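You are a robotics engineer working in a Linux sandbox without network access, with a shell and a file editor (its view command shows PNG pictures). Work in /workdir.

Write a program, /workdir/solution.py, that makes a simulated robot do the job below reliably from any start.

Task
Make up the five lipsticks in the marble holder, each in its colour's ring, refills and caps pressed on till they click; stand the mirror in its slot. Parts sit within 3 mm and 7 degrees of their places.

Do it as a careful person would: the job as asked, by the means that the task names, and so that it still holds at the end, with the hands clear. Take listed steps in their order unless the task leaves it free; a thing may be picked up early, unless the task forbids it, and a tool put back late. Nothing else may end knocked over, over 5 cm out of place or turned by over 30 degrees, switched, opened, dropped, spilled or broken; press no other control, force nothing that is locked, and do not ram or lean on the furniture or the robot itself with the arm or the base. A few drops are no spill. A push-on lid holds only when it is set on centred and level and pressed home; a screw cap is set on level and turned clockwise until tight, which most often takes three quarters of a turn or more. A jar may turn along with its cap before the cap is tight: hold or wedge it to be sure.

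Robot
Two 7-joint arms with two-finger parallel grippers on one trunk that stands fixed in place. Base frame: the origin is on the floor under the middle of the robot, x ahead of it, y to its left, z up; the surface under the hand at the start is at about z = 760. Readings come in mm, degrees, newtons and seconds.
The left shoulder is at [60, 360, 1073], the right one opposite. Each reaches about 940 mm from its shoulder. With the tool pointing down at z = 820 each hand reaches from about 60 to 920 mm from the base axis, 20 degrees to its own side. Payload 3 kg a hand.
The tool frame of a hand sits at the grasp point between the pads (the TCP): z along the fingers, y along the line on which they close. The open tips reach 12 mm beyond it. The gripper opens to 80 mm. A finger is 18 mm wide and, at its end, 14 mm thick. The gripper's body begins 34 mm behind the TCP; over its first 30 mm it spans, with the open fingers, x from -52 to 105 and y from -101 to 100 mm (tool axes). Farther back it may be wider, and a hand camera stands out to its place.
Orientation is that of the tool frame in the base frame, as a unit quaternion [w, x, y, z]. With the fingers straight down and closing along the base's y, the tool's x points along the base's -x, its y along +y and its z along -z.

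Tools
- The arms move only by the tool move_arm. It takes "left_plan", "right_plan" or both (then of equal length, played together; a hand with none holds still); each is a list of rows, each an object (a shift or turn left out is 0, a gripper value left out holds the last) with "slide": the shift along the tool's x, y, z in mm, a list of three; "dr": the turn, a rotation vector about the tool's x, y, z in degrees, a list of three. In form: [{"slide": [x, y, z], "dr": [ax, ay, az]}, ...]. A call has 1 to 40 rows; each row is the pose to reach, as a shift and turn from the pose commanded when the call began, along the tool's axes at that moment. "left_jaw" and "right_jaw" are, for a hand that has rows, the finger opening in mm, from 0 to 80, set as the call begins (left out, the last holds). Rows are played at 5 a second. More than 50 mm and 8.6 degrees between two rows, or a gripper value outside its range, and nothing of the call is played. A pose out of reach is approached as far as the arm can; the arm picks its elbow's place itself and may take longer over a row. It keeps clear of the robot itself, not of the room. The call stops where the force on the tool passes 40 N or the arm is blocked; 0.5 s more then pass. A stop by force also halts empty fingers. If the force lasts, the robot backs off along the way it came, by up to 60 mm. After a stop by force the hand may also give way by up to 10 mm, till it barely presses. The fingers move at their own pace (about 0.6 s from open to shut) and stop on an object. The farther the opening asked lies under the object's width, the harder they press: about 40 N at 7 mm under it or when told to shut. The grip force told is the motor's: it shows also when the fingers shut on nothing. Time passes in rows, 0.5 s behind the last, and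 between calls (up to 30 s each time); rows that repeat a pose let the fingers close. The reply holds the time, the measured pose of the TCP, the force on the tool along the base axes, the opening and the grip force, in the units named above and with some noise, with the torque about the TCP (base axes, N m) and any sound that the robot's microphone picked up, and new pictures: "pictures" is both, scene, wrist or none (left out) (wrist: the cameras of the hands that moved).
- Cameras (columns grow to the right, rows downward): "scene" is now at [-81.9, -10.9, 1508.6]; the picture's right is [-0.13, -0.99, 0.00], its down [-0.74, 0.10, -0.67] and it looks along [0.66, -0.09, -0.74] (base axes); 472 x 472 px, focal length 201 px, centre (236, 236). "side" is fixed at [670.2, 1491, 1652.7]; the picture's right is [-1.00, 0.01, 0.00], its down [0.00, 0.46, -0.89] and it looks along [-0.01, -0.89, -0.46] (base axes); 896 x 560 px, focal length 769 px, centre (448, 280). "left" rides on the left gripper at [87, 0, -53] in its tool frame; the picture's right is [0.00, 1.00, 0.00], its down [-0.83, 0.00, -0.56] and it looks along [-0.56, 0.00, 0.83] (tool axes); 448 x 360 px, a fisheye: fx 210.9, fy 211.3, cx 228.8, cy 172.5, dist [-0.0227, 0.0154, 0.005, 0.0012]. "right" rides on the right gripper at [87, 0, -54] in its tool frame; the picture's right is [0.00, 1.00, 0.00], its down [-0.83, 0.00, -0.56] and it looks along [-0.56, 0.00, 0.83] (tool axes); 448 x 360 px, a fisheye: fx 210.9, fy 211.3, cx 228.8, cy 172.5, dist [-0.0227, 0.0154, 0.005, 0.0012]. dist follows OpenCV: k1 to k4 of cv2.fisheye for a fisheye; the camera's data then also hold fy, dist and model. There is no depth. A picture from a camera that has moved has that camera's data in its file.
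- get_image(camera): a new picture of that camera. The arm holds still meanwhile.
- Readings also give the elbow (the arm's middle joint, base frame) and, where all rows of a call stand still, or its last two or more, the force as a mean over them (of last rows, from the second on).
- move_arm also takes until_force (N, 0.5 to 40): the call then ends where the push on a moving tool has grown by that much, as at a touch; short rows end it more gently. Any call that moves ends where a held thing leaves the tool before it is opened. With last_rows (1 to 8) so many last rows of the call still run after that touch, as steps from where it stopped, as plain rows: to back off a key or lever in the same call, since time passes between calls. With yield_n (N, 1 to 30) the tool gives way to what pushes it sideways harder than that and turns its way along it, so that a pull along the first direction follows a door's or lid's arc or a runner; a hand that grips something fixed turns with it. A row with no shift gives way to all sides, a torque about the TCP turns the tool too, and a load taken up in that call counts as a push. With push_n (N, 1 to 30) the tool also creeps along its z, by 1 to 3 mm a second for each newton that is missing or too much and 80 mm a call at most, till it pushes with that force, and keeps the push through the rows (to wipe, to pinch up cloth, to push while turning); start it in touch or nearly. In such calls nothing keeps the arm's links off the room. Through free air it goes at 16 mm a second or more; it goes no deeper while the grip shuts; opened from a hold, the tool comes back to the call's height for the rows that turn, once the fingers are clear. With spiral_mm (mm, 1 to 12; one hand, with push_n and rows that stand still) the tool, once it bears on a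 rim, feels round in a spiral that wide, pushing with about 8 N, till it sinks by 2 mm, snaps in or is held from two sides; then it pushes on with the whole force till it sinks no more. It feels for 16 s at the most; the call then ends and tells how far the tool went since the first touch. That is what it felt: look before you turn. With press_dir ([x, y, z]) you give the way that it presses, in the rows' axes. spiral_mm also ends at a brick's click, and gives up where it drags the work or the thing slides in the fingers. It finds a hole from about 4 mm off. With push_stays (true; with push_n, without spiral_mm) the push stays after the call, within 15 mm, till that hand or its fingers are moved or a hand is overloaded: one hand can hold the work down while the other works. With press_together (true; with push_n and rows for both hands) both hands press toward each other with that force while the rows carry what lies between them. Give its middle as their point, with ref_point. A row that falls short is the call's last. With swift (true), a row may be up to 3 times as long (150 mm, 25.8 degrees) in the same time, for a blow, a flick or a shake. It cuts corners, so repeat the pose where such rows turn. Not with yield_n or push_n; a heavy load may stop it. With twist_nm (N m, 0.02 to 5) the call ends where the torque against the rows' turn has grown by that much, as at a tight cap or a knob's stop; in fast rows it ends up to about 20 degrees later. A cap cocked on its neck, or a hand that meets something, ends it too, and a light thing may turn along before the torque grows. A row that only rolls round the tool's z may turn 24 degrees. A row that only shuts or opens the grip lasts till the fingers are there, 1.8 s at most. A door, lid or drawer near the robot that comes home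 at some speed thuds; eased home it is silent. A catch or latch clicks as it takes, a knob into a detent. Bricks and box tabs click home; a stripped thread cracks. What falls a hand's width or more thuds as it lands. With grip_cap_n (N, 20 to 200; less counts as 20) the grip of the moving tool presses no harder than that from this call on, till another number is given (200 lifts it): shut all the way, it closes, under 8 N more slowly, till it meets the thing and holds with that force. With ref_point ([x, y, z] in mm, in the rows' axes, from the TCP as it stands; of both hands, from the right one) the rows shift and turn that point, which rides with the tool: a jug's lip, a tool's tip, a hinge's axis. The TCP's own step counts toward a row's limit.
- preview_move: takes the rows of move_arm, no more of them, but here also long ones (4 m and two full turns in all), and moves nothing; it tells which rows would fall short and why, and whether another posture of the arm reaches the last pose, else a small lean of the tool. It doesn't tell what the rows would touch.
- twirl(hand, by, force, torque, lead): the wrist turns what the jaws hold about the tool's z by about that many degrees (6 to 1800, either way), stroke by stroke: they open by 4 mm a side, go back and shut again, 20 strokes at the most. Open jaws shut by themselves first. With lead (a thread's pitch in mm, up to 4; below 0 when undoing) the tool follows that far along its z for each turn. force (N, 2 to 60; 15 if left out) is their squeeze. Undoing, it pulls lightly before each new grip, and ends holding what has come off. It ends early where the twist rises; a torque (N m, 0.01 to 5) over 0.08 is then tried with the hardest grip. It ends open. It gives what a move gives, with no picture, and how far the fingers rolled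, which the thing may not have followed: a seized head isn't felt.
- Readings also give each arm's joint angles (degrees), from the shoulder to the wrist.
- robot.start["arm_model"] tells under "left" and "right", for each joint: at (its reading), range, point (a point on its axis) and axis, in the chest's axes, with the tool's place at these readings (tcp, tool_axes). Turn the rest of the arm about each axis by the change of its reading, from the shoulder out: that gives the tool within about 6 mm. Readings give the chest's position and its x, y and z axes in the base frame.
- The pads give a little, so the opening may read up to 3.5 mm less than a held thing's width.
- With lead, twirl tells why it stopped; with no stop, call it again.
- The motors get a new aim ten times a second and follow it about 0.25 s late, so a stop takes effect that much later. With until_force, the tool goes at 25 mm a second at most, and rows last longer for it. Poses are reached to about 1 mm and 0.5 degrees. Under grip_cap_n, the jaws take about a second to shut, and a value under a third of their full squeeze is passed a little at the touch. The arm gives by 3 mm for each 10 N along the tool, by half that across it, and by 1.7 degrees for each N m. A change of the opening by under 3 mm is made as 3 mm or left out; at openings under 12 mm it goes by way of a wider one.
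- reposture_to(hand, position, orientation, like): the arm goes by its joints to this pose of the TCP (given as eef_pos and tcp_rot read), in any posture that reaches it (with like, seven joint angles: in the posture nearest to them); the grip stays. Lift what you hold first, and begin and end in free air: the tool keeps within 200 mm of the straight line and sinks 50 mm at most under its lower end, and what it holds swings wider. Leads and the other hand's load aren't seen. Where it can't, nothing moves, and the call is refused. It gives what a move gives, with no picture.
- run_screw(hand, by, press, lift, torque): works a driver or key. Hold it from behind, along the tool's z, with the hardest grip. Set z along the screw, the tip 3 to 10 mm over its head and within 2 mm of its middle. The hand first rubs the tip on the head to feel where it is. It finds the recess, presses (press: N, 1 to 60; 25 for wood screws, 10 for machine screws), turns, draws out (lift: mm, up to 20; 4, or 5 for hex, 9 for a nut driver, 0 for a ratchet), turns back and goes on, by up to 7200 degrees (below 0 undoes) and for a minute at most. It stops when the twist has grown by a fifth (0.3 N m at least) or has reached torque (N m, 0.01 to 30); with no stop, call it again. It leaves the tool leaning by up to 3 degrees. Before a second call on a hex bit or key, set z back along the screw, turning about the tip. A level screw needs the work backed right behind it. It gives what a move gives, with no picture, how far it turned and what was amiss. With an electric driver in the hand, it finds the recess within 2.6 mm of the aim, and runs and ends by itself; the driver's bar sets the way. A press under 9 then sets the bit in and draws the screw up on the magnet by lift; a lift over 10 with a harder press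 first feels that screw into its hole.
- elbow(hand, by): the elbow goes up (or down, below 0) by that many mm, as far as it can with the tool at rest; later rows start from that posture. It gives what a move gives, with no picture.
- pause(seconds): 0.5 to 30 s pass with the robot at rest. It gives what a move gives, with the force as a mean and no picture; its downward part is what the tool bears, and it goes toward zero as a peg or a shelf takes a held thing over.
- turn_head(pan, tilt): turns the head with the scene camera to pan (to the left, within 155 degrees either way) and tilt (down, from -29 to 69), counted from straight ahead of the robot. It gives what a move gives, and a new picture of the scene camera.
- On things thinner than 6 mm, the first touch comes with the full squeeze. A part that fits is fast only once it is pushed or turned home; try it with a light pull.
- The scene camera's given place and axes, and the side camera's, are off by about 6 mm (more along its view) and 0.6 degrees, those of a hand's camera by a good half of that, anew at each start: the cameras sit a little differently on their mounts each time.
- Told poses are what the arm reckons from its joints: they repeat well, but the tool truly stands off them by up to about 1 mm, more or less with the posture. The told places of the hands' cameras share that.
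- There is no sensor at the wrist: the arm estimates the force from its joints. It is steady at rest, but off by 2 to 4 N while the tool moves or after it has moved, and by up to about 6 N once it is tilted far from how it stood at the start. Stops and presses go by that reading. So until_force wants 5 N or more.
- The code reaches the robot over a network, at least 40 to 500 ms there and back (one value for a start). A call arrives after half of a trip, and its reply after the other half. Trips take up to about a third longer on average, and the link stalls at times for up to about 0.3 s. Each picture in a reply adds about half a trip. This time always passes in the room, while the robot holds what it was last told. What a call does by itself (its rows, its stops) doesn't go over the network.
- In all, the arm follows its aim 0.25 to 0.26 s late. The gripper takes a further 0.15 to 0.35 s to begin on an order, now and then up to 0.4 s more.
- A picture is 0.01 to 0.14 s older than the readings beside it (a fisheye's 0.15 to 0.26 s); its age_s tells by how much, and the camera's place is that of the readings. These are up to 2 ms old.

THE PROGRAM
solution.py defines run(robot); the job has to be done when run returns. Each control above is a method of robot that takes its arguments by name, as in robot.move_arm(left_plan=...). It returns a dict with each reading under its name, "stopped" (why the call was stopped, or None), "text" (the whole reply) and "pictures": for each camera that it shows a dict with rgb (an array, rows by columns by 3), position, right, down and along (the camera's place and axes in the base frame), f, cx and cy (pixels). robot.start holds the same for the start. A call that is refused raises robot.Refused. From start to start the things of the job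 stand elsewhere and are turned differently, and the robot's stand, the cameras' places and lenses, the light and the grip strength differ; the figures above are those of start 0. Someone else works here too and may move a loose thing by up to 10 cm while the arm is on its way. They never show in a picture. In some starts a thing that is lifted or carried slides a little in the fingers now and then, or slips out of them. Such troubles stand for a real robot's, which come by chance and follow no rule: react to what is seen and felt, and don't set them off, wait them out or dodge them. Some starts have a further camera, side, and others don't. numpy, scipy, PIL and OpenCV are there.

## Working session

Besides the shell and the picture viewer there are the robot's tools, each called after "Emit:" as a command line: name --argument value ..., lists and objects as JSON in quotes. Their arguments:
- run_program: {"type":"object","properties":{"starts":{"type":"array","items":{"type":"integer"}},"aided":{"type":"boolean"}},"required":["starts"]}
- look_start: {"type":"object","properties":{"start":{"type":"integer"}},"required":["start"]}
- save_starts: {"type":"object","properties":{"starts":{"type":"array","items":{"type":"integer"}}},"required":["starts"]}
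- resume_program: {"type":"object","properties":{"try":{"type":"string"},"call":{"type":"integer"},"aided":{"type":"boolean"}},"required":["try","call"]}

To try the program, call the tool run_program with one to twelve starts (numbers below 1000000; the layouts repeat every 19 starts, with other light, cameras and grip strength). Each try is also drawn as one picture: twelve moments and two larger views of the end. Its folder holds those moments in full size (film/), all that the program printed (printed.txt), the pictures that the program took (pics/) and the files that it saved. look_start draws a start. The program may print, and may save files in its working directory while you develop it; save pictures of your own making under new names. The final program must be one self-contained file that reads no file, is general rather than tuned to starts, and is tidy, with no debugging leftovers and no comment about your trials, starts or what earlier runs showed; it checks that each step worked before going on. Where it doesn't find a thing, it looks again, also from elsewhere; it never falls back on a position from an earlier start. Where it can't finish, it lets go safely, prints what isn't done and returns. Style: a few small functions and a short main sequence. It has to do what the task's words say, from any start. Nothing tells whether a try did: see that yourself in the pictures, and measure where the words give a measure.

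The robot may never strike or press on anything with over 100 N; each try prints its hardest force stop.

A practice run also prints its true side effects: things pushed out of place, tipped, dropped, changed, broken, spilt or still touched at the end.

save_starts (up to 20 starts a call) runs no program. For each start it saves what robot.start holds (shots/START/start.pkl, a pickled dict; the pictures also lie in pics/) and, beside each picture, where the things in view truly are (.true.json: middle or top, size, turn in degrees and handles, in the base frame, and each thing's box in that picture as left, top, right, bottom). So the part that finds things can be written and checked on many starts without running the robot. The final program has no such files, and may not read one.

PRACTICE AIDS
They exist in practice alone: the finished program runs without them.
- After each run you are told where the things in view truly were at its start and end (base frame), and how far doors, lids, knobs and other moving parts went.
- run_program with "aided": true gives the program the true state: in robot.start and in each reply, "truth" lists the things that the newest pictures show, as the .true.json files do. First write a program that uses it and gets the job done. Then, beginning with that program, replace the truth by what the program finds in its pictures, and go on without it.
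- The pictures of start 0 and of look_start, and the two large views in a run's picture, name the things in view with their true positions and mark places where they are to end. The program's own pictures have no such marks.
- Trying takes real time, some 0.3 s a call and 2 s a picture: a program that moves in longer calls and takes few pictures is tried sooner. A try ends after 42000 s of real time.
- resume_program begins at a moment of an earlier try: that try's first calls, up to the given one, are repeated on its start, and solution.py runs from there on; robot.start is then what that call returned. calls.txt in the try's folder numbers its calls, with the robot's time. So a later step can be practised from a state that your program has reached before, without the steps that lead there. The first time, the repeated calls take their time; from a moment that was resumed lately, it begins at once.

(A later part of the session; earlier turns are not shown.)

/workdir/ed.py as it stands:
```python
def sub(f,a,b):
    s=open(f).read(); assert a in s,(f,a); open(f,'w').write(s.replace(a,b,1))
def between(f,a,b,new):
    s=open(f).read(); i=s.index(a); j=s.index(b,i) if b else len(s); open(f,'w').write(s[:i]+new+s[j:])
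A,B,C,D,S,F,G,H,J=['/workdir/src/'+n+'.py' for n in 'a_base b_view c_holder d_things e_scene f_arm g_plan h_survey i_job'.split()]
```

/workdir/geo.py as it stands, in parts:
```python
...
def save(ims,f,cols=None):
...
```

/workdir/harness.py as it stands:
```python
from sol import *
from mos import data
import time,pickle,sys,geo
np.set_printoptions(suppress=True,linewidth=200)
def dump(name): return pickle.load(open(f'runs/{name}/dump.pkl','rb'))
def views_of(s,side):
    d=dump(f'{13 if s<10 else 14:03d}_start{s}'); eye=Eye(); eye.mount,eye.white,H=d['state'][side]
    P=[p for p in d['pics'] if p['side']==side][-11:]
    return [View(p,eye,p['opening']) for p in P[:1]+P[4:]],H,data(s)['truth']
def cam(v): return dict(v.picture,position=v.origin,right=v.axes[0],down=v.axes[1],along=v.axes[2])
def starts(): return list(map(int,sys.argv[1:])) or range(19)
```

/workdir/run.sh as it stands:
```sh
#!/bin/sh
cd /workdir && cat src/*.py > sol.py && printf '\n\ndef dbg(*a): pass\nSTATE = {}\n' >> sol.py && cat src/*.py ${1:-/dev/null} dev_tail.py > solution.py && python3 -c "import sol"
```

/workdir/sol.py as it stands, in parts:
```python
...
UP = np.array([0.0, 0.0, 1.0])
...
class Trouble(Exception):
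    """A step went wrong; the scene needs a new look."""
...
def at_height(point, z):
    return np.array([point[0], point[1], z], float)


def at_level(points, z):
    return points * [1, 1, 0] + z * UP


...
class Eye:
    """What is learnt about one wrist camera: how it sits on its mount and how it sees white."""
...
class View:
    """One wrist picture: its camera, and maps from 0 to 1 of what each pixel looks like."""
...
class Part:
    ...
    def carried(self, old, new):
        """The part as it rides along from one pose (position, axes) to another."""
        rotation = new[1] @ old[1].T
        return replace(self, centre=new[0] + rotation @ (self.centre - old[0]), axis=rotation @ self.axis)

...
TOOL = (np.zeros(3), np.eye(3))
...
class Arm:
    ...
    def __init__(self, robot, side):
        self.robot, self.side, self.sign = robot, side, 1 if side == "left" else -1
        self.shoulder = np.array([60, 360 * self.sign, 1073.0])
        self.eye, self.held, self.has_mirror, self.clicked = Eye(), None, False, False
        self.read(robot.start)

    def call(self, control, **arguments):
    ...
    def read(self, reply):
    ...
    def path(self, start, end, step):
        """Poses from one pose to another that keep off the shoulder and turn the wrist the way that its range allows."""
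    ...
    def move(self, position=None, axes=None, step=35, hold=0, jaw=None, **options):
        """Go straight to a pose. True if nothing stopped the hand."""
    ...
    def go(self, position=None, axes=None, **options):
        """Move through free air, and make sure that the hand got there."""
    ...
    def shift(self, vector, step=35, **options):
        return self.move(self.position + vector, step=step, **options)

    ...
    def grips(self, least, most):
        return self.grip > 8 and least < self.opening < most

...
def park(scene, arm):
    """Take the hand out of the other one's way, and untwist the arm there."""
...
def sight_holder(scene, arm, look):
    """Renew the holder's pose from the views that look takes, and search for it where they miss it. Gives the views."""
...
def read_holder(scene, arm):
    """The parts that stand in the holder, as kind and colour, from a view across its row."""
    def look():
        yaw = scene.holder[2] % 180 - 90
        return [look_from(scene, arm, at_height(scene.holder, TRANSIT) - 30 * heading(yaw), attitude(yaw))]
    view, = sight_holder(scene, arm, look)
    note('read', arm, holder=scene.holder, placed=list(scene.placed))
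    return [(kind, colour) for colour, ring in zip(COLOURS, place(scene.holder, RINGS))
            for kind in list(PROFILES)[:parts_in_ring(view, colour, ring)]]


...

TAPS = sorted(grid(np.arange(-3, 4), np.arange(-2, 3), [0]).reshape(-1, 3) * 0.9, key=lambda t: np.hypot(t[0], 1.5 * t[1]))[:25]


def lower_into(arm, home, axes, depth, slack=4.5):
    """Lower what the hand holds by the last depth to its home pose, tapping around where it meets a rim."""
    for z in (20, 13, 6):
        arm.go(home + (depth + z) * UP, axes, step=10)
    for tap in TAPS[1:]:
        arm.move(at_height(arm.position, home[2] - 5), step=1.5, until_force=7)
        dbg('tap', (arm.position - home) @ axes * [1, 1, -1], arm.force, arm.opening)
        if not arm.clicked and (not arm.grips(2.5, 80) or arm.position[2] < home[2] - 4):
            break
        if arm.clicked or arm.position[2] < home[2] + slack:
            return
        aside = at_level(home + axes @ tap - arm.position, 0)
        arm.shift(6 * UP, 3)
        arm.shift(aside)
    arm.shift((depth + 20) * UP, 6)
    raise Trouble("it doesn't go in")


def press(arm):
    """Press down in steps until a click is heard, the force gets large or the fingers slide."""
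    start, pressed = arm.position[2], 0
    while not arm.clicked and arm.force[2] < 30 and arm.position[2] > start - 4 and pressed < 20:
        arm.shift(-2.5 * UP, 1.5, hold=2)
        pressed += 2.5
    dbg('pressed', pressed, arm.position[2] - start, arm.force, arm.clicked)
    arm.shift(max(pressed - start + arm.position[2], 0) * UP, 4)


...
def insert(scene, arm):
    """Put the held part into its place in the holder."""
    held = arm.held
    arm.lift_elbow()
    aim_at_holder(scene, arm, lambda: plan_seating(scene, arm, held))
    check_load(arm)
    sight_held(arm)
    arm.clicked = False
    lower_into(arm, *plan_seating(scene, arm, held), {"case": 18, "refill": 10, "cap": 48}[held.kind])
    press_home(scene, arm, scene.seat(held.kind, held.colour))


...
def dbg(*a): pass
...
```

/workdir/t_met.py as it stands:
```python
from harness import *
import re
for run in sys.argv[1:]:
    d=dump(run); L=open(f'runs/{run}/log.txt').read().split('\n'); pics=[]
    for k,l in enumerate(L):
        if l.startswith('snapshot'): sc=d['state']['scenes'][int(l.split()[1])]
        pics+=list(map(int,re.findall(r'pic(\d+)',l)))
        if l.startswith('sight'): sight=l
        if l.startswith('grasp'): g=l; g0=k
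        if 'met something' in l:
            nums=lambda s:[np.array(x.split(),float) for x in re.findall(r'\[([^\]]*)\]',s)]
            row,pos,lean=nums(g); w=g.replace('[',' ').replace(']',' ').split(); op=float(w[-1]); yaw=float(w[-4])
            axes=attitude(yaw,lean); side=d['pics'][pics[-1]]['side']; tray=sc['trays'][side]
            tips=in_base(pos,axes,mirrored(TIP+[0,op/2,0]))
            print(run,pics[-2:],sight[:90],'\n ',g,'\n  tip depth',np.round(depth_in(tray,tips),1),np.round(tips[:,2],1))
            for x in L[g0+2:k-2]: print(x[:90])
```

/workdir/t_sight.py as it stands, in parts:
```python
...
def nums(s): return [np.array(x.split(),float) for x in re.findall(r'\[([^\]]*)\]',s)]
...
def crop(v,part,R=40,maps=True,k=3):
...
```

```bash
cd /workdir && export OMP_NUM_THREADS=1 OPENBLAS_NUM_THREADS=1 && cat > t_held.py <<'EOF'
from t_sight import *
def helds(run):
    d=dump(run); N=[n for n in d['state']['notes'] if n['tag']=='held']; L=open(f'runs/{run}/log.txt').read().split('\n')
    K=[k for k,l in enumerate(L) if l.startswith('held')]
    for n,k in zip(N,K):
        eye=Eye(); eye.mount,eye.white=d['state'][n['side']]; p=d['pics'][n['pic']]
        taps=[]
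        for l in L[k+1:]:
            if l.startswith(('seated','TROUBLE')): break
            if l.startswith('tap'): taps.append(nums(l)[0])
        slid=nums(L[k])[2]; held=Part(**n['held'])
        yield dict(run=run,view=View(p,eye,n['opening']),held=held,part=held.carried(TOOL,n['pose']),pose=n['pose'],slid=slid,q=float(L[k].split('free')[0].split()[-1]),taps=taps,ok=l.startswith('seated'))
if __name__=='__main__':
    ims=[]
    for run in sys.argv[1:]:
        for h in helds(run):
            if abs(h['slid'][2])>3.5:
                print(run,h['held'],h['slid'],h['q'],[t[2] for t in h['taps']][:3],h['ok']); ims+=crop(h['view'],h['part'],60,k=2)
    geo.save(ims,'v/a.png',8)
EOF
python3 t_held.py 022_start42 022_start43 022_start49 020_start26 022_start35; grep -n "fell short" -B8 runs/022_start43/log.txt | cut -c1-260; python3 t_met.py 022_start35 022_start43 2>&1 | cut -c1-160
```

```text
022_start42 orange cap [0.02 0.56 7.28] 0.54 [np.float64(-5.38)] False
022_start43 purple cap [0.   0.87 5.87] 0.37 [np.float64(20.2), np.float64(21.7), np.float64(-4.8)] False
022_start49 orange cap [ 0.   -0.11  3.99] 0.49 [np.float64(24.61), np.float64(25.61), np.float64(-2.39)] True
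020_start26 pink refill [-0.01 -0.13  3.81] 0.83 [np.float64(-0.48)] True
020_start26 purple cap [0.   0.76 5.35] 0.63 [np.float64(-0.04)] True
558-  #387  t1034.7 r 4 [420.8, -35.4, 830.8] F [-0.8, 0.2, 12.3] w 15.1 43.9 q [ 154  -38 -116  136  -57   41   66]  heard: snap
559-pressed 5.0 -1.4 [-0.64  0.5  12.55] True
560-  #388  t1035.8 r 1 [419.8, -35.8, 831.1] F [1.0, 0.0, 1.0] w 15.1 43.8 q [ 153  -38 -116  136  -57   41   66] 
561-  #389  t1038.1 r 5 [419.8, -35.8, 831.1] F [0.5, 0.0, 0.4] w 24.0 0.0 q [ 153  -38 -116  136  -57   41   66] {'right_jaw': 24.1}
562-  #390  t1040.0 r 5 [419.6, -36.3, 919.4] F [0.2, 1.0, -2.2] w 24.0 0.0 q [138 -32 -96 137 -44  48  58] 
563-seated pink refill True
564-  #391  t1043.2 r 14 [446.3, 4.6, 921.7] F [-0.2, 0.6, -1.5] w 79.9 0.0 q [ 164  -19 -120  130  -24   43  119] pic86 {'right_jaw': 80.0} right hand out of reach, approached as far as the arm can: row 11 (row 11: joint 1, 7 at its end (1 is at the shoulder)
565-  #392  t1044.5 r 4 [446.4, 3.2, 921.7] F [-1.2, 2.1, -0.8] w 79.9 0.0 q [ 163  -19 -120  130  -24   43  119] pic87 {'right_jaw': 80.0} right hand out of reach, approached as far as the arm can: row 1 (row 1: joint 1, 7 at its end (1 is at the shoulder); s
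566:TROUBLE the right hand fell short
022_start35 [91, 92] sight orange refill [ 455.67 -183.48  768.2 ] [-0.18  0.98  0.  ] moved [-0.25 -1.34  0.   
  grasp [ 91.69 -90.9    7.73  -9.4    0.     3.45] -3.53 [ 458.74 -198.44  777.6 ] 100.56 [-1.82  0.58] 23.31 
  tip depth [-36.  -46.7 -25.4 -38.2 -23.2 -21.   -7.1  -3.1] [766.1 766.5 765.8 766.2 765.4 765.  765.1 764.7]
  #367  t819.3 r 4 [459.4, -198.7, 849.4] F [0.3, 0.5, 1.9] w 23.1 0.0 q [ 25   7  -3 149 
  #368  t821.9 r 10 [459.9, -199.0, 799.3] F [0.1, 2.4, 1.8] w 23.1 0.1 q [ 27  16  -4 148
  #369  t824.4 r 9 [459.5, -198.9, 784.0] F [0.5, -0.1, 1.6] w 23.1 0.0 q [ 27  18  -4 148
  #370  t825.6 r 3 [459.1, -198.6, 783.9] F [0.4, 0.2, 0.5] w 23.1 0.0 q [ 27  18  -4 148 
022_start35 [111, 112] sight orange refill [ 455.51 -183.52  768.2 ] [-0.18  0.98  0.  ] moved [-0.27 -1.99  0.   
  grasp [  82.2  -103.04    5.49   -9.74    0.      4.28] -4.47 [ 457.33 -200.98  777.85] 101.15 [ 5.21 14.24] 24.97 
  tip depth [-36.7 -47.5 -26.1 -38.8 -23.  -20.8  -6.9  -3.4] [766.6 764.7 762.6 760.7 770.  771.9 765.9 767.8]
  #407  t933.6 r 2 [455.0, -208.4, 900.6] F [0.5, 0.6, 0.9] w 80.1 0.0 q [  26   -5   -4  
  #408  t934.5 r 1 [454.8, -208.3, 874.6] F [0.4, -1.1, 0.3] w 80.1 0.1 q [  27    0   -4 
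  #409 preview_move tNone  every row is in reach
  #410  t936.6 r 4 [454.8, -206.6, 849.1] F [0.4, 0.1, -0.4] w 24.7 0.1 q [  27    5   -2 
  #411  t939.4 r 11 [455.3, -206.1, 799.4] F [-0.8, 0.7, 2.0] w 24.7 0.1 q [  28   16   -1
  #412  t941.8 r 9 [457.6, -202.6, 783.1] F [0.0, 0.7, 1.7] w 24.7 0.3 q [  27   19    1  
  #413  t943.0 r 3 [457.3, -202.1, 783.0] F [-1.2, 1.5, 1.2] w 24.7 0.1 q [  27   19    1 
022_start43 [181, 182] sight brown cap [454.4  198.35 776.  ] [0.97 0.26 0.  ] moved [-1.19 -0.31 -0.29] q 0.73 0 
  grasp [ 90.07 -89.69  12.09  -9.78  -0.     6.  ] -0.3 [439.99 194.54 785.78] 14.79 [-0.32 -0.01] 34.0 
  tip depth [80.7 77.1 63.3 59.7 89.4 79.2 72.  74.6] [773.8 773.8 773.9 773.9 773.7 773.7 773.8 773.8]
  #780  t2174.5 l 3 [440.7, 194.8, 857.5] F [0.3, -3.0, 0.9] w 34.6 0.0 q [ 43   3 -19 154
  #781  t2177.4 l 10 [439.9, 194.3, 808.0] F [0.2, -1.5, 0.1] w 34.6 0.0 q [ 45  13 -18 15
  #782  t2179.6 l 9 [440.5, 194.1, 799.0] F [2.5, -1.4, 2.5] w 34.6 0.1 q [ 44  15 -16 152
  #783  t2181.1 l 6 [440.1, 194.5, 798.9] F [2.1, -1.0, 0.2] w 34.6 0.1 q [ 43  15 -16 152
```

View /workdir/v/a.png

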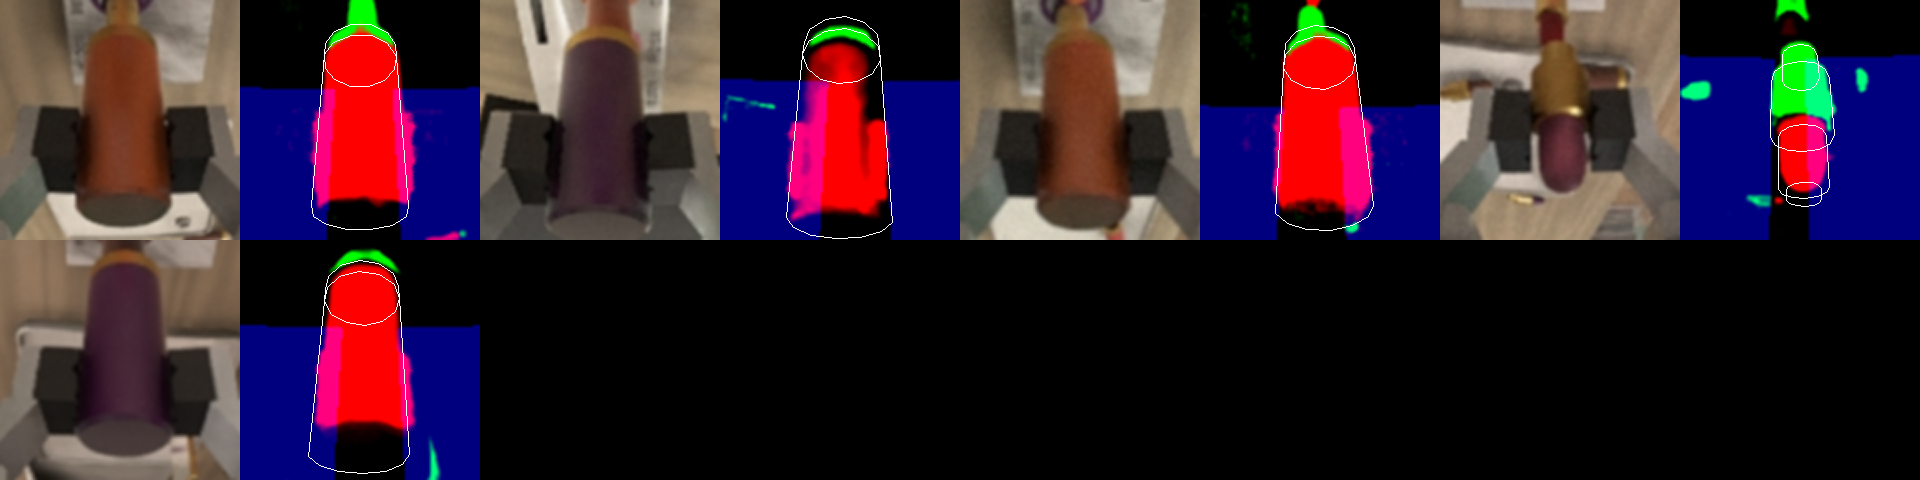

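```bash
cd /workdir && sed -n 540,580p runs/022_start43/log.txt | cut -c1-175; grep -E "brown cap|^tray" runs/022_start43/log.txt | cut -c1-120 | tail -12; grep -E "orange refill" runs/022_start35/log.txt | cut -c1-120
```

```text
in giver [ 2.81  0.17 -0.13] [ 0. -0.  0.] 0.84
  #373  t1002.6 r 3 [456.8, -64.1, 968.5] F [-0.9, 1.7, -1.3] w 25.7 0.1 q [110 -22 -78 147  53  22 -20] {'right_jaw': 25.4}
  #374  t1004.0 r 2 [456.9, -53.2, 957.9] F [-0.1, 0.5, -1.0] w 25.7 0.1 q [117 -22 -84 146  56  21 -21] 
  #375  t1006.5 r 8 [456.9, -32.2, 936.3] F [-1.7, 1.1, -1.5] w 25.7 0.1 q [131 -25 -95 144  57  16 -23] {'until_force': 7}
  #376  t1008.6 r 5 [457.0, -32.4, 936.5] F [-1.7, 0.8, -1.1] w 15.1 43.7 q [131 -25 -95 144  57  16 -23] {'right_jaw': 0.0}
  #377  t1010.9 l 5 [456.9, -8.5, 928.1] F [2.9, 0.1, -4.8] w 32.9 0.0 q [ -10   12   49  137   80   26 -125] {'left_jaw': 32.4}
  #378  t1012.8 l 5 [456.7, 42.5, 976.9] F [3.9, 0.3, -4.1] w 32.9 0.0 q [ -15   -4   46  143   78   41 -120] 
  #379  t1015.6 l 9 [435.5, 313.4, 1080.8] F [-0.7, 0.5, -0.1] w 32.9 0.1 q [ -32  -37   35  146   22   68 -102] 
  #380  t1019.8 r 16 [420.1, -35.0, 920.3] F [-1.6, 0.8, -3.7] w 15.1 43.6 q [ 148  -11 -106  140  -18   38  -40] pic84 
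  #381  t1023.3 r 12 [420.2, -35.1, 919.9] F [-0.2, 1.9, -2.9] w 15.1 44.0 q [ 148  -12 -107  139  -18   39   40] pic85 
holder [459.28 -14.44  15.44] [-0.42 -0.58  0.08] 0.92
held [0.25 0.   9.52] [ 0. -0. -1.] slid [-0.  -0.3  0.1] 0.82 free [-0.6  -0.35  0.43] [ 0.01 -0.    0.  ] 0.82
  #382  t1025.7 r 6 [419.0, -35.8, 861.3] F [-1.5, 0.7, 0.0] w 15.1 44.0 q [ 157  -26 -118  138  -40   36   55] 
  #383  t1026.8 r 1 [420.1, -35.7, 855.4] F [0.6, 1.3, -0.4] w 15.1 44.1 q [ 157  -27 -119  138  -42   37   56] 
  #384  t1027.9 r 1 [420.1, -35.7, 846.8] F [-1.9, 1.7, -1.1] w 15.1 44.1 q [ 157  -29 -120  138  -45   36   58] 
  #385  t1031.3 r 14 [420.4, -36.0, 832.2] F [-0.3, 1.9, 1.4] w 15.1 44.0 q [ 153  -38 -116  136  -57   41   66] {'until_force': 7} stopped in row 12 (right hand): touch's lin
tap [-0.49 -0.43  0.58] [-0.3  1.9  1.4] 15.1
  #386  t1033.0 r 4 [420.7, -35.7, 832.0] F [-0.9, 1.5, 5.7] w 15.1 44.1 q [ 153  -38 -116  136  -57   41   66] 
  #387  t1034.7 r 4 [420.8, -35.4, 830.8] F [-0.8, 0.2, 12.3] w 15.1 43.9 q [ 154  -38 -116  136  -57   41   66]  heard: snap
pressed 5.0 -1.4 [-0.64  0.5  12.55] True
  #388  t1035.8 r 1 [419.8, -35.8, 831.1] F [1.0, 0.0, 1.0] w 15.1 43.8 q [ 153  -38 -116  136  -57   41   66] 
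  #389  t1038.1 r 5 [419.8, -35.8, 831.1] F [0.5, 0.0, 0.4] w 24.0 0.0 q [ 153  -38 -116  136  -57   41   66] {'right_jaw': 24.1}
  #390  t1040.0 r 5 [419.6, -36.3, 919.4] F [0.2, 1.0, -2.2] w 24.0 0.0 q [138 -32 -96 137 -44  48  58] 
seated pink refill True
  #391  t1043.2 r 14 [446.3, 4.6, 921.7] F [-0.2, 0.6, -1.5] w 79.9 0.0 q [ 164  -19 -120  130  -24   43  119] pic86 {'right_jaw': 80.0} right hand out of reach, approached as
  #392  t1044.5 r 4 [446.4, 3.2, 921.7] F [-1.2, 2.1, -0.8] w 79.9 0.0 q [ 163  -19 -120  130  -24   43  119] pic87 {'right_jaw': 80.0} right hand out of reach, approached as 
TROUBLE the right hand fell short
  #393  t1045.8 l 1 [435.7, 313.2, 1080.8] F [0.9, 0.5, 0.7] w 32.9 0.1 q [ -32  -37   35  146   22   68 -102] 
  #394  t1046.9 r 1 [446.4, 3.3, 921.7] F [-1.1, 2.3, -0.9] w 79.9 0.0 q [ 163  -19 -120  130  -24   43  119] 
  #395  t1051.8 r 19 [434.4, -345.2, 1081.0] F [-0.8, 3.0, -3.0] w 79.9 0.1 q [ 78 -69 -57 143 -52  92 -42] 
  #396 reposture_to t1055.0 r 0 [435.8, -345.8, 1119.8] F [-1.1, 1.1, -1.2] w 79.9 0.0 q [  3 -32   0 143   0  70 -88] {'hand': 'right', 'position': [np.float64(436.0), np.flo
  #397  t1058.3 l 12 [451.0, 14.4, 919.7] F [0.8, 1.4, 0.4] w 79.4 0.0 q [-71 -22 113 131  30  44 -54] pic88 {'left_jaw': 80.0}
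holder [459.22 -13.65  16.31] [-0.06  0.78  0.87] 0.86
  #398  t1061.5 l 10 [435.4, 314.0, 1081.3] F [0.3, -1.5, -0.6] w 79.4 0.1 q [ -30  -37   33  147   21   67 -101] 
  #399  t1067.3 r 23 [450.1, 15.3, 920.6] F [0.6, 1.5, -1.0] w 79.9 0.2 q [ 37  11   7 129  -2  40 119] pic89 {'right_jaw': 80.0}
holder [458.58 -14.25  15.61] [-0.65 -0.59 -0.7 ] 0.86
  #400  t1072.6 r 21 [435.2, -346.2, 1079.4] F [0.4, 1.6, -1.0] w 79.9 0.0 q [ 32 -35 -27 148 -16  65 -74] 
  #401  t1073.7 l 1 [435.4, 313.6, 1081.1] F [1.6, 0.5, -1.3] w 79.4 0.1 q [ -30  -37   34  147   21   67 -100] {'left_jaw': 80.0}
  #402  t1077.4 l 14 [505.3, 115.5, 992.3] F [0.7, 0.3, 0.6] w 79.4 0.1 q [ -14   -2   43  132    2   48 -153] pic90 
  #403  t1080.1 l 8 [506.6, 296.7, 1052.9] F [2.2, 0.0, -0.5] w 79.4 0.1 q [ -22  -17   29  138   10   58 -179] pic91 
  #404  t1083.6 l 12 [466.1, 236.1, 1012.1] F [2.1, 0.7, 0.4] w 79.4 0.1 q [-30 -24  46 146  22  54 -99] pic92 
== brown cap moved left -0.24 None
sight brown cap [414.51 213.12 776.  ] [-0.29  0.96  0.  ] moved [0.84 0.67 0.  ] q 0.73 0.93 0.66 0.78
  option brown cap passed -0.29
== brown cap passed left -0.29 None
sight brown cap [454.4  198.35 776.  ] [0.97 0.26 0.  ] moved [-1.19 -0.31 -0.29] q 0.73 0.93 0.82 0.87
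tray [453.95 211.71   0.1 ] 0.72
    brown cap [418.68 159.33 776.  ] [0.97 0.24 0.  ] 0.63 [ 0.4  -0.21]
tray [ 461.51 -379.3    -0.06] 0.64
  option brown cap passed -0.81
== brown cap passed left -0.81 None
sight brown cap [417.47 159.96 776.  ] [0.97 0.23 0.  ] moved [-1.2   0.64  0.  ] q 0.63 0.93 0.88 0.91
seated brown cap True
  option orange refill passed -12.81
  option orange refill passed -12.81
  option orange refill passed -12.81
  option orange refill passed -12.81
  option orange refill moved -7.04
  option orange refill pushed -1.16
== orange refill pushed right -1.16 [-2.22 46.35  0.  ]
sight orange refill [ 461.01 -224.9   768.2 ] [-0.01  1.    0.  ] moved [-0.55 -0.61  0.  ] q 0.85 0.93 0.96 0.94
  option orange refill passed -2.12
== orange refill passed right -2.12 None
sight orange refill [ 455.67 -183.48  768.2 ] [-0.18  0.98  0.  ] moved [-0.25 -1.34  0.  ] q 0.89 0.92 0.95 0.93
  option orange refill passed -4.3
== orange refill passed right -4.3 None
sight orange refill [ 455.51 -183.52  768.2 ] [-0.18  0.98  0.  ] moved [-0.27 -1.99  0.  ] q 0.88 0.89 0.93 0.91
  option orange refill passed -4.52
  option orange refill moved -0.74
== orange refill moved right -0.74 None
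sight orange refill [ 455.24 -183.49  768.2 ] [-0.17  0.99  0.  ] moved [-0.66 -1.25  0.  ] q 0.88 0.91 0.96 0.94
  option orange refill passed -1.38
== orange refill passed right -1.38 None
sight orange refill [ 544.98 -315.62  773.2 ] [0.99 0.16 0.  ] moved [-0.62  0.16  0.2 ] q 0.88 0.88 0.88 0.88
seated orange refill True
```

```bash
cd /workdir && export OMP_NUM_THREADS=1 OPENBLAS_NUM_THREADS=1 && cat > /tmp/e10.py <<'EOF'
import sys; sys.path.insert(0,'/workdir')
from ed import *
between(J,"def lower_into","def press(arm)",'''def lower_into(arm, home, axes, depth, slack):
    """Lower what the hand holds by the last depth to its home pose, tapping around where it meets a rim."""
    home = home + axes @ arm.offset
    for z in (20, 13, 6):
        arm.go(home + (depth + z) * UP, axes, step=10)
    for tap, then in zip(TAPS, TAPS[1:]):
        arm.move(at_height(arm.position, home[2] - slack - 2), step=1.5, until_force=7)
        dbg('tap', (arm.position - home) @ axes * [1, 1, -1], arm.force, arm.opening, arm.offset)
        if not arm.clicked and (not arm.grips(2.5, 80) or not arm.reply["stopped"]):
            break
        if arm.clicked or arm.position[2] < home[2] + slack:
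            arm.offset = (arm.offset + 0.6 * tap).clip(-1.5, 1.5)
            return
        aside = at_level(home + axes @ then - arm.position, 0)
        arm.shift(6 * UP, 3)
        arm.shift(aside)
    arm.shift((depth + 20) * UP, 6)
    raise Trouble("it doesn't go in")


''')
sub(J,'''{"case": 18, "refill": 10, "cap": 48}[held.kind])''','''*FITS[held.kind])''')
sub(J,"TAPS = sorted(",'''# How far above its place each part first meets something, and how near to its place it has to get before it is pressed.
FITS = {"case": (18, 6.5), "refill": (10, 4.5), "cap": (48, 9)}
TAPS = sorted(''')
sub(F,"        self.read(robot.start)\n","        self.offset = np.zeros(3)  # by how much parts went in beside the aim, in the tool frame\n        self.read(robot.start)\n")
sub(H,'''    view, = sight_holder(scene, arm, look)
''','''    if arm.twisted:
        park(scene, arm)
    view, = sight_holder(scene, arm, look)
''')
EOF
python3 /tmp/e10.py && ./run.sh && cat > t_taps.py <<'EOF'
import glob,re,numpy as np,collections
nums=lambda s:[np.array(x.split(),float) for x in re.findall(r'\[([^\]]*)\]',s)]
R=collections.defaultdict(list); N=collections.Counter()
for f in sorted(glob.glob('runs/02[02-9]*/log.txt')+glob.glob('runs/019*/log.txt')):
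    L=open(f).read().split('\n')
    for k,l in enumerate(L):
        if l.startswith('=='): kind=(l.split()+[''])[2]
        if l.startswith('tap'):
            z=nums(l)[0][2]; R[kind].append(z)
            if 'stopped' not in L[k-1]: print('no stop',f,kind,z,L[k-1][-60:])
for k,v in R.items(): print(k,sorted(collections.Counter(np.round(v).astype(int).tolist()).items()))
EOF
python3 t_taps.py
```

```text
no stop runs/019_start1/log.txt refill -4.27 15.2 29.9 q [ 60  26 -26 127  23  31 -73] {'until_force': 7}
no stop runs/019_start1/log.txt refill -5.23 15.2 30.0 q [ 39  24  -6 127  -1  32 -55] {'until_force': 7}
no stop runs/019_start1/log.txt refill -4.31 15.2 30.1 q [ 26  24   7 126 -11  33 -48] {'until_force': 7}
no stop runs/019_start1/log.txt refill -5.2 15.2 30.4 q [ 13  25  18 128 -15  30 -46] {'until_force': 7}
no stop runs/019_start6/log.txt case -0.75 20.8 24.6 q [ 28  48  16  91 -17  44 -23] {'until_force': 7}
no stop runs/022_start42/log.txt cap -5.38 22.0 43.8 q [ 26  30   2 113  -2  37 -55] {'until_force': 7}
no stop runs/022_start43/log.txt cap -4.8 .7 q [  44   26   -4  121    3   34 -127] {'until_force': 7}
no stop runs/022_start49/log.txt cap -2.39 21.4 31.8 q [ 19  40  11  97 -10  44 -55] {'until_force': 7}
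case [(-2, 4), (-1, 41), (0, 54), (1, 12), (13, 1), (14, 15), (15, 22), (16, 23), (17, 16), (18, 6), (19, 4)]
refill [(-5, 2), (-4, 2), (-1, 2), (0, 22), (1, 44), (2, 30), (3, 3), (8, 2), (9, 2), (10, 1), (11, 3)]
cap [(-5, 2), (-2, 1), (-1, 5), (0, 23), (1, 36), (2, 17), (3, 10), (4, 1), (9, 1), (12, 1), (15, 1), (18, 1), (20, 1), (22, 1), (25, 1), (26, 2), (27, 16), (28, 21), (29, 10), (30, 15), (31, 17), (44, 3), (45, 21)]
 [(-1, 2), (0, 13), (13, 9), (14, 78), (15, 51), (16, 189), (17, 127), (18, 144), (19, 90), (20, 2)]
```

```bash
cd /workdir && wc -l src/*.py && cat run.sh && cat src/a_base.py src/b_view.py
```

```text
   99 src/a_base.py
  107 src/b_view.py
   98 src/c_holder.py
  336 src/d_things.py
  167 src/e_scene.py
  167 src/f_arm.py
  329 src/g_plan.py
  194 src/h_survey.py
  411 src/i_job.py
 1908 total
#!/bin/sh
cd /workdir && cat src/*.py > sol.py && printf '\n\ndef dbg(*a): pass\nSTATE = {}\n' >> sol.py && cat src/*.py ${1:-/dev/null} dev_tail.py > solution.py && python3 -c "import sol"
"""Make up five lipsticks in the marble holder and stand the mirror in its slot.

Everything is found with the two wrist cameras, which are first calibrated on the
holder's rings. Standing parts go straight to the holder. A lying part is lifted by
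its lower end and passed to the other hand, which takes it along its axis.
Lengths are in mm, angles in degrees, forces in N; a part's axis points from its
lower to its upper end.
"""
import contextlib
import copy
import itertools
from dataclasses import dataclass, replace

import cv2
import numpy as np
from scipy import ndimage
from scipy.optimize import least_squares, linear_sum_assignment
from scipy.spatial.transform import Rotation

UP = np.array([0.0, 0.0, 1.0])
TABLE, TRAY_FLOOR, TRAY_RIM, HOLE_FLOOR, HOLDER_TOP = 760.0, 765.0, 771.5, 768.0, 786.0

# In the order of the rings, with log(R/G) and log(B/G) of each paint.
COLOURS = {"red": (0.85, 0.03), "pink": (0.53, 0.2), "orange": (0.56, -0.38),
           "purple": (0.44, 0.42), "brown": (0.33, -0.16)}
WOOD = (0.11, -0.165)
# Each kind of part as a stack of cylinders: from, to, radius, is gold.
PROFILES = {"case": [(0, 30, 11, False), (30, 41, 8.25, True)],
            "refill": [(0, 9, 5.25, True), (9, 28, 8.2, True), (28, 43, 6, False), (43, 46, 4, False)],
            "cap": [(0, 5, 11, True), (5, 54, 11, False)]}
SEATS = {"case": HOLE_FLOOR, "refill": 799.0, "cap": 798.0}  # the height of each part's lower end when it is home
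CELL = 2.0
RING_PITCH, RING_ROW, SLOT_ROW = 44.0, -10.0, 30.5


class Trouble(Exception):
    """A step went wrong; the scene needs a new look."""


# ---------------------------------------------------------------- geometry

def unit(v):
    v = np.asarray(v, float)
    return v / (np.linalg.norm(v, axis=-1, keepdims=True) + 1e-12)


def heading(angle):
    """The level unit vector at this angle from the base's x."""
    a = np.radians(angle)
    return np.stack([np.cos(a), np.sin(a), np.zeros_like(a)], -1)


def bearing(v):
    return np.degrees(np.arctan2(v[1], v[0]))


def turn(vector):
    return Rotation.from_rotvec(vector, degrees=True).as_matrix()


def at_height(point, z):
    return np.array([point[0], point[1], z], float)


def at_level(points, z):
    return points * [1, 1, 0] + z * UP


def ramp(x, low, high):
    return np.clip((x - low) / (high - low), 0, 1)


def beyond(a, b):
    """The distance to a solid's corner, from the distances beyond its two faces (below nil: inside it)."""
    return np.hypot(np.maximum(a, 0), np.maximum(b, 0)) + np.minimum(np.maximum(a, b), 0)


def grid(*ranges):
    return np.stack(np.meshgrid(*ranges, indexing="ij"), -1)


def place(pose, local):
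    """Points of a level thing's own frame in the base frame; pose is x, y, angle (or rows of them)."""
    pose, local = np.asarray(pose, float)[..., None, :], np.asarray(local, float)
    along, across = heading(pose[..., 2]), heading(pose[..., 2] + 90)
    return pose * [1, 1, 0] + local[..., :1] * along + local[..., 1:2] * across + local[..., 2:] * UP


def refine(score, start, spread, rounds=10, count=40):
    """Climb score, which rates rows of parameters, by the cross-entropy method."""
    rng = np.random.default_rng(0)
    best, shape = np.array(start, float), np.diag(np.asarray(spread, float))
    for _ in range(rounds):
        draws = rng.standard_normal((count // 2, len(best)))
        draws = np.vstack([draws, -draws])
        elite = draws[np.argsort(-score(best + draws @ shape))[:count // 5]]
        best = best + elite.mean(0) @ shape
        shape = np.linalg.cholesky(0.25 * np.eye(len(best)) + 0.6 * elite.T @ elite / len(elite)).T @ shape
    return best, float(score(best[None])[0])


# ---------------------------------------------------------------- pictures

MIDDLE = np.s_[40:220:3, 110:340:3]


class Eye:
    """What is learnt about one wrist camera: how it sits on its mount and how it sees white."""

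    def __init__(self):
        self.mount = np.zeros(6)
        self.white = None
        self.rays = None

    def pixel_rays(self, picture):
        if self.rays is None:
            rows, columns = np.indices(picture["rgb"].shape[:2])
            x, y = (columns - picture["cx"]) / picture["f"], (rows - picture["cy"]) / picture["fy"]
            angle = radius = np.hypot(x, y) + 1e-9
            for _ in range(8):
                angle = radius / fisheye_gain(angle, picture["dist"])
            self.rays = np.dstack([x * np.sin(angle) / radius, y * np.sin(angle) / radius, np.cos(angle)])
        return self.rays


def fisheye_gain(angle, k):
    a = angle * angle
    return 1 + a * (k[0] + a * (k[1] + a * (k[2] + a * k[3])))


class View:
    """One wrist picture: its camera, and maps from 0 to 1 of what each pixel looks like."""

    def __init__(self, picture, eye, opening):
        self.picture, self.eye, self.maps = picture, eye, {}
        self.aim(eye.mount)
        logs = np.log(cv2.GaussianBlur(picture["rgb"].astype(np.float32), (0, 0), 0.7) + 4)
        self.light = self.maps["light"] = logs.mean(2) - np.median(logs[MIDDLE])
        self.chroma = logs[..., [0, 2]] - logs[..., [1]]
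        self.white = np.median(self.chroma[MIDDLE], (0, 1)) - WOOD if eye.white is None else eye.white
        self.chroma -= self.white
        # Nil on marble, tray and wood alike, high on every paint and below nil on gold.
        self.tint = self.chroma[..., 0] + 0.6 * self.chroma[..., 1]
        self.tint -= np.median(self.tint[MIDDLE])
        self.valid = self.clear_of_hand(opening)
        self.free = self.valid.copy()

    def aim(self, mount):
        told = np.array([self.picture[k] for k in ("right", "down", "along")], float)
        self.origin = np.array(self.picture["position"], float) + mount[:3] @ told
        self.axes = turn(mount[3:]) @ told

    def clear_of_hand(self, opening):
        """The pixels that show neither the lens's rim nor the hand itself."""
        rays = self.eye.pixel_rays(self.picture)
        back, side, ahead = rays @ [0, 0.83, 0.56], abs(rays[..., 0]), rays @ [0, -0.56, 0.83]
        finger = (ahead < 0.9 * back) & (side * 78 > (opening / 2 - 4) * back) & (side * 78 < (opening / 2 + 34) * back)
        return ((rays[..., 2] > 0.48) & (ahead > 0.3 * back) & ~finger).astype(np.float32)

    def project(self, points):
        q = (points - self.origin) @ self.axes.T
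        radius = np.hypot(q[..., 0], q[..., 1]) + 1e-9
        angle = np.minimum(np.arctan2(radius, q[..., 2]), 1.5)
        scale = angle * fisheye_gain(angle, self.picture["dist"]) / radius
        return (self.picture["f"] * scale * q[..., 0] + self.picture["cx"],
                self.picture["fy"] * scale * q[..., 1] + self.picture["cy"])

    def sample(self, image, points):
        """The image's values where these points show; nil outside it."""
        x, y = (a.reshape(-1, a.shape[-1]).astype(np.float32) for a in self.project(points))
        return cv2.remap(image, x, y, cv2.INTER_LINEAR).reshape(points.shape[:-1] + image.shape[2:])

    def merit(self, points):
        """How much this view tells of things at these points; from straight above, upright walls look pale."""
        distance = np.linalg.norm(points - self.origin, axis=-1)
        slant = np.linalg.norm((points - self.origin)[..., :2], axis=-1) / distance
        return (200 / distance) ** 4 * (0.05 + ramp(slant, 0.25, 0.5))

    def looks(self, name):
        """The map for a paint's colour, for 'gold', 'grey' or 'light'."""
        if name not in self.maps:
            yellow = WOOD[1] - self.chroma[..., 1]
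            if name == "grey":
                found = ramp(yellow / WOOD[1], 0.2, 0.8) * ramp(abs(self.tint), 0.2, 0.1)
            elif name == "gold":
                found = ramp(yellow - 0.5 * self.tint, 0.04, 0.22) * ramp(self.tint, 0.2, 0.05)
            else:
                u, v = COLOURS[name]
                found = ramp(self.tint / (u + 0.6 * v), 0.12, 0.55) * ramp(abs(self.hue() - bearing((u, v))), 24, 13)
            self.maps[name] = cv2.morphologyEx(found.astype(np.float32), cv2.MORPH_CLOSE, np.ones((3, 3)))
        return self.maps[name]

    def blend(self, colour):
        """The map for what is neither this paint nor gold alone, but may be both, or a part's dark hollow."""
        if ("blend", colour) not in self.maps:
            hue = np.degrees(np.arctan2(self.chroma[..., 1], self.chroma[..., 0]))
            mixed = ramp(self.tint, 0.04, 0.12) * ramp(hue - bearing(COLOURS[colour]), 12, 2) * ramp(hue, -80, -65)
            self.maps["blend", colour] = np.maximum(mixed, ramp(-self.light, 0.7, 1.1))
        return self.maps["blend", colour]

    def hue(self):
        """The hue of the paint at or beside each pixel."""
        if "hue" not in self.maps:
            mean = cv2.GaussianBlur(self.chroma * np.maximum(self.tint, 0)[..., None] ** 3, (0, 0), 1.5)
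            self.maps["hue"] = np.degrees(np.arctan2(mean[..., 1], mean[..., 0]))
        return self.maps["hue"]
```

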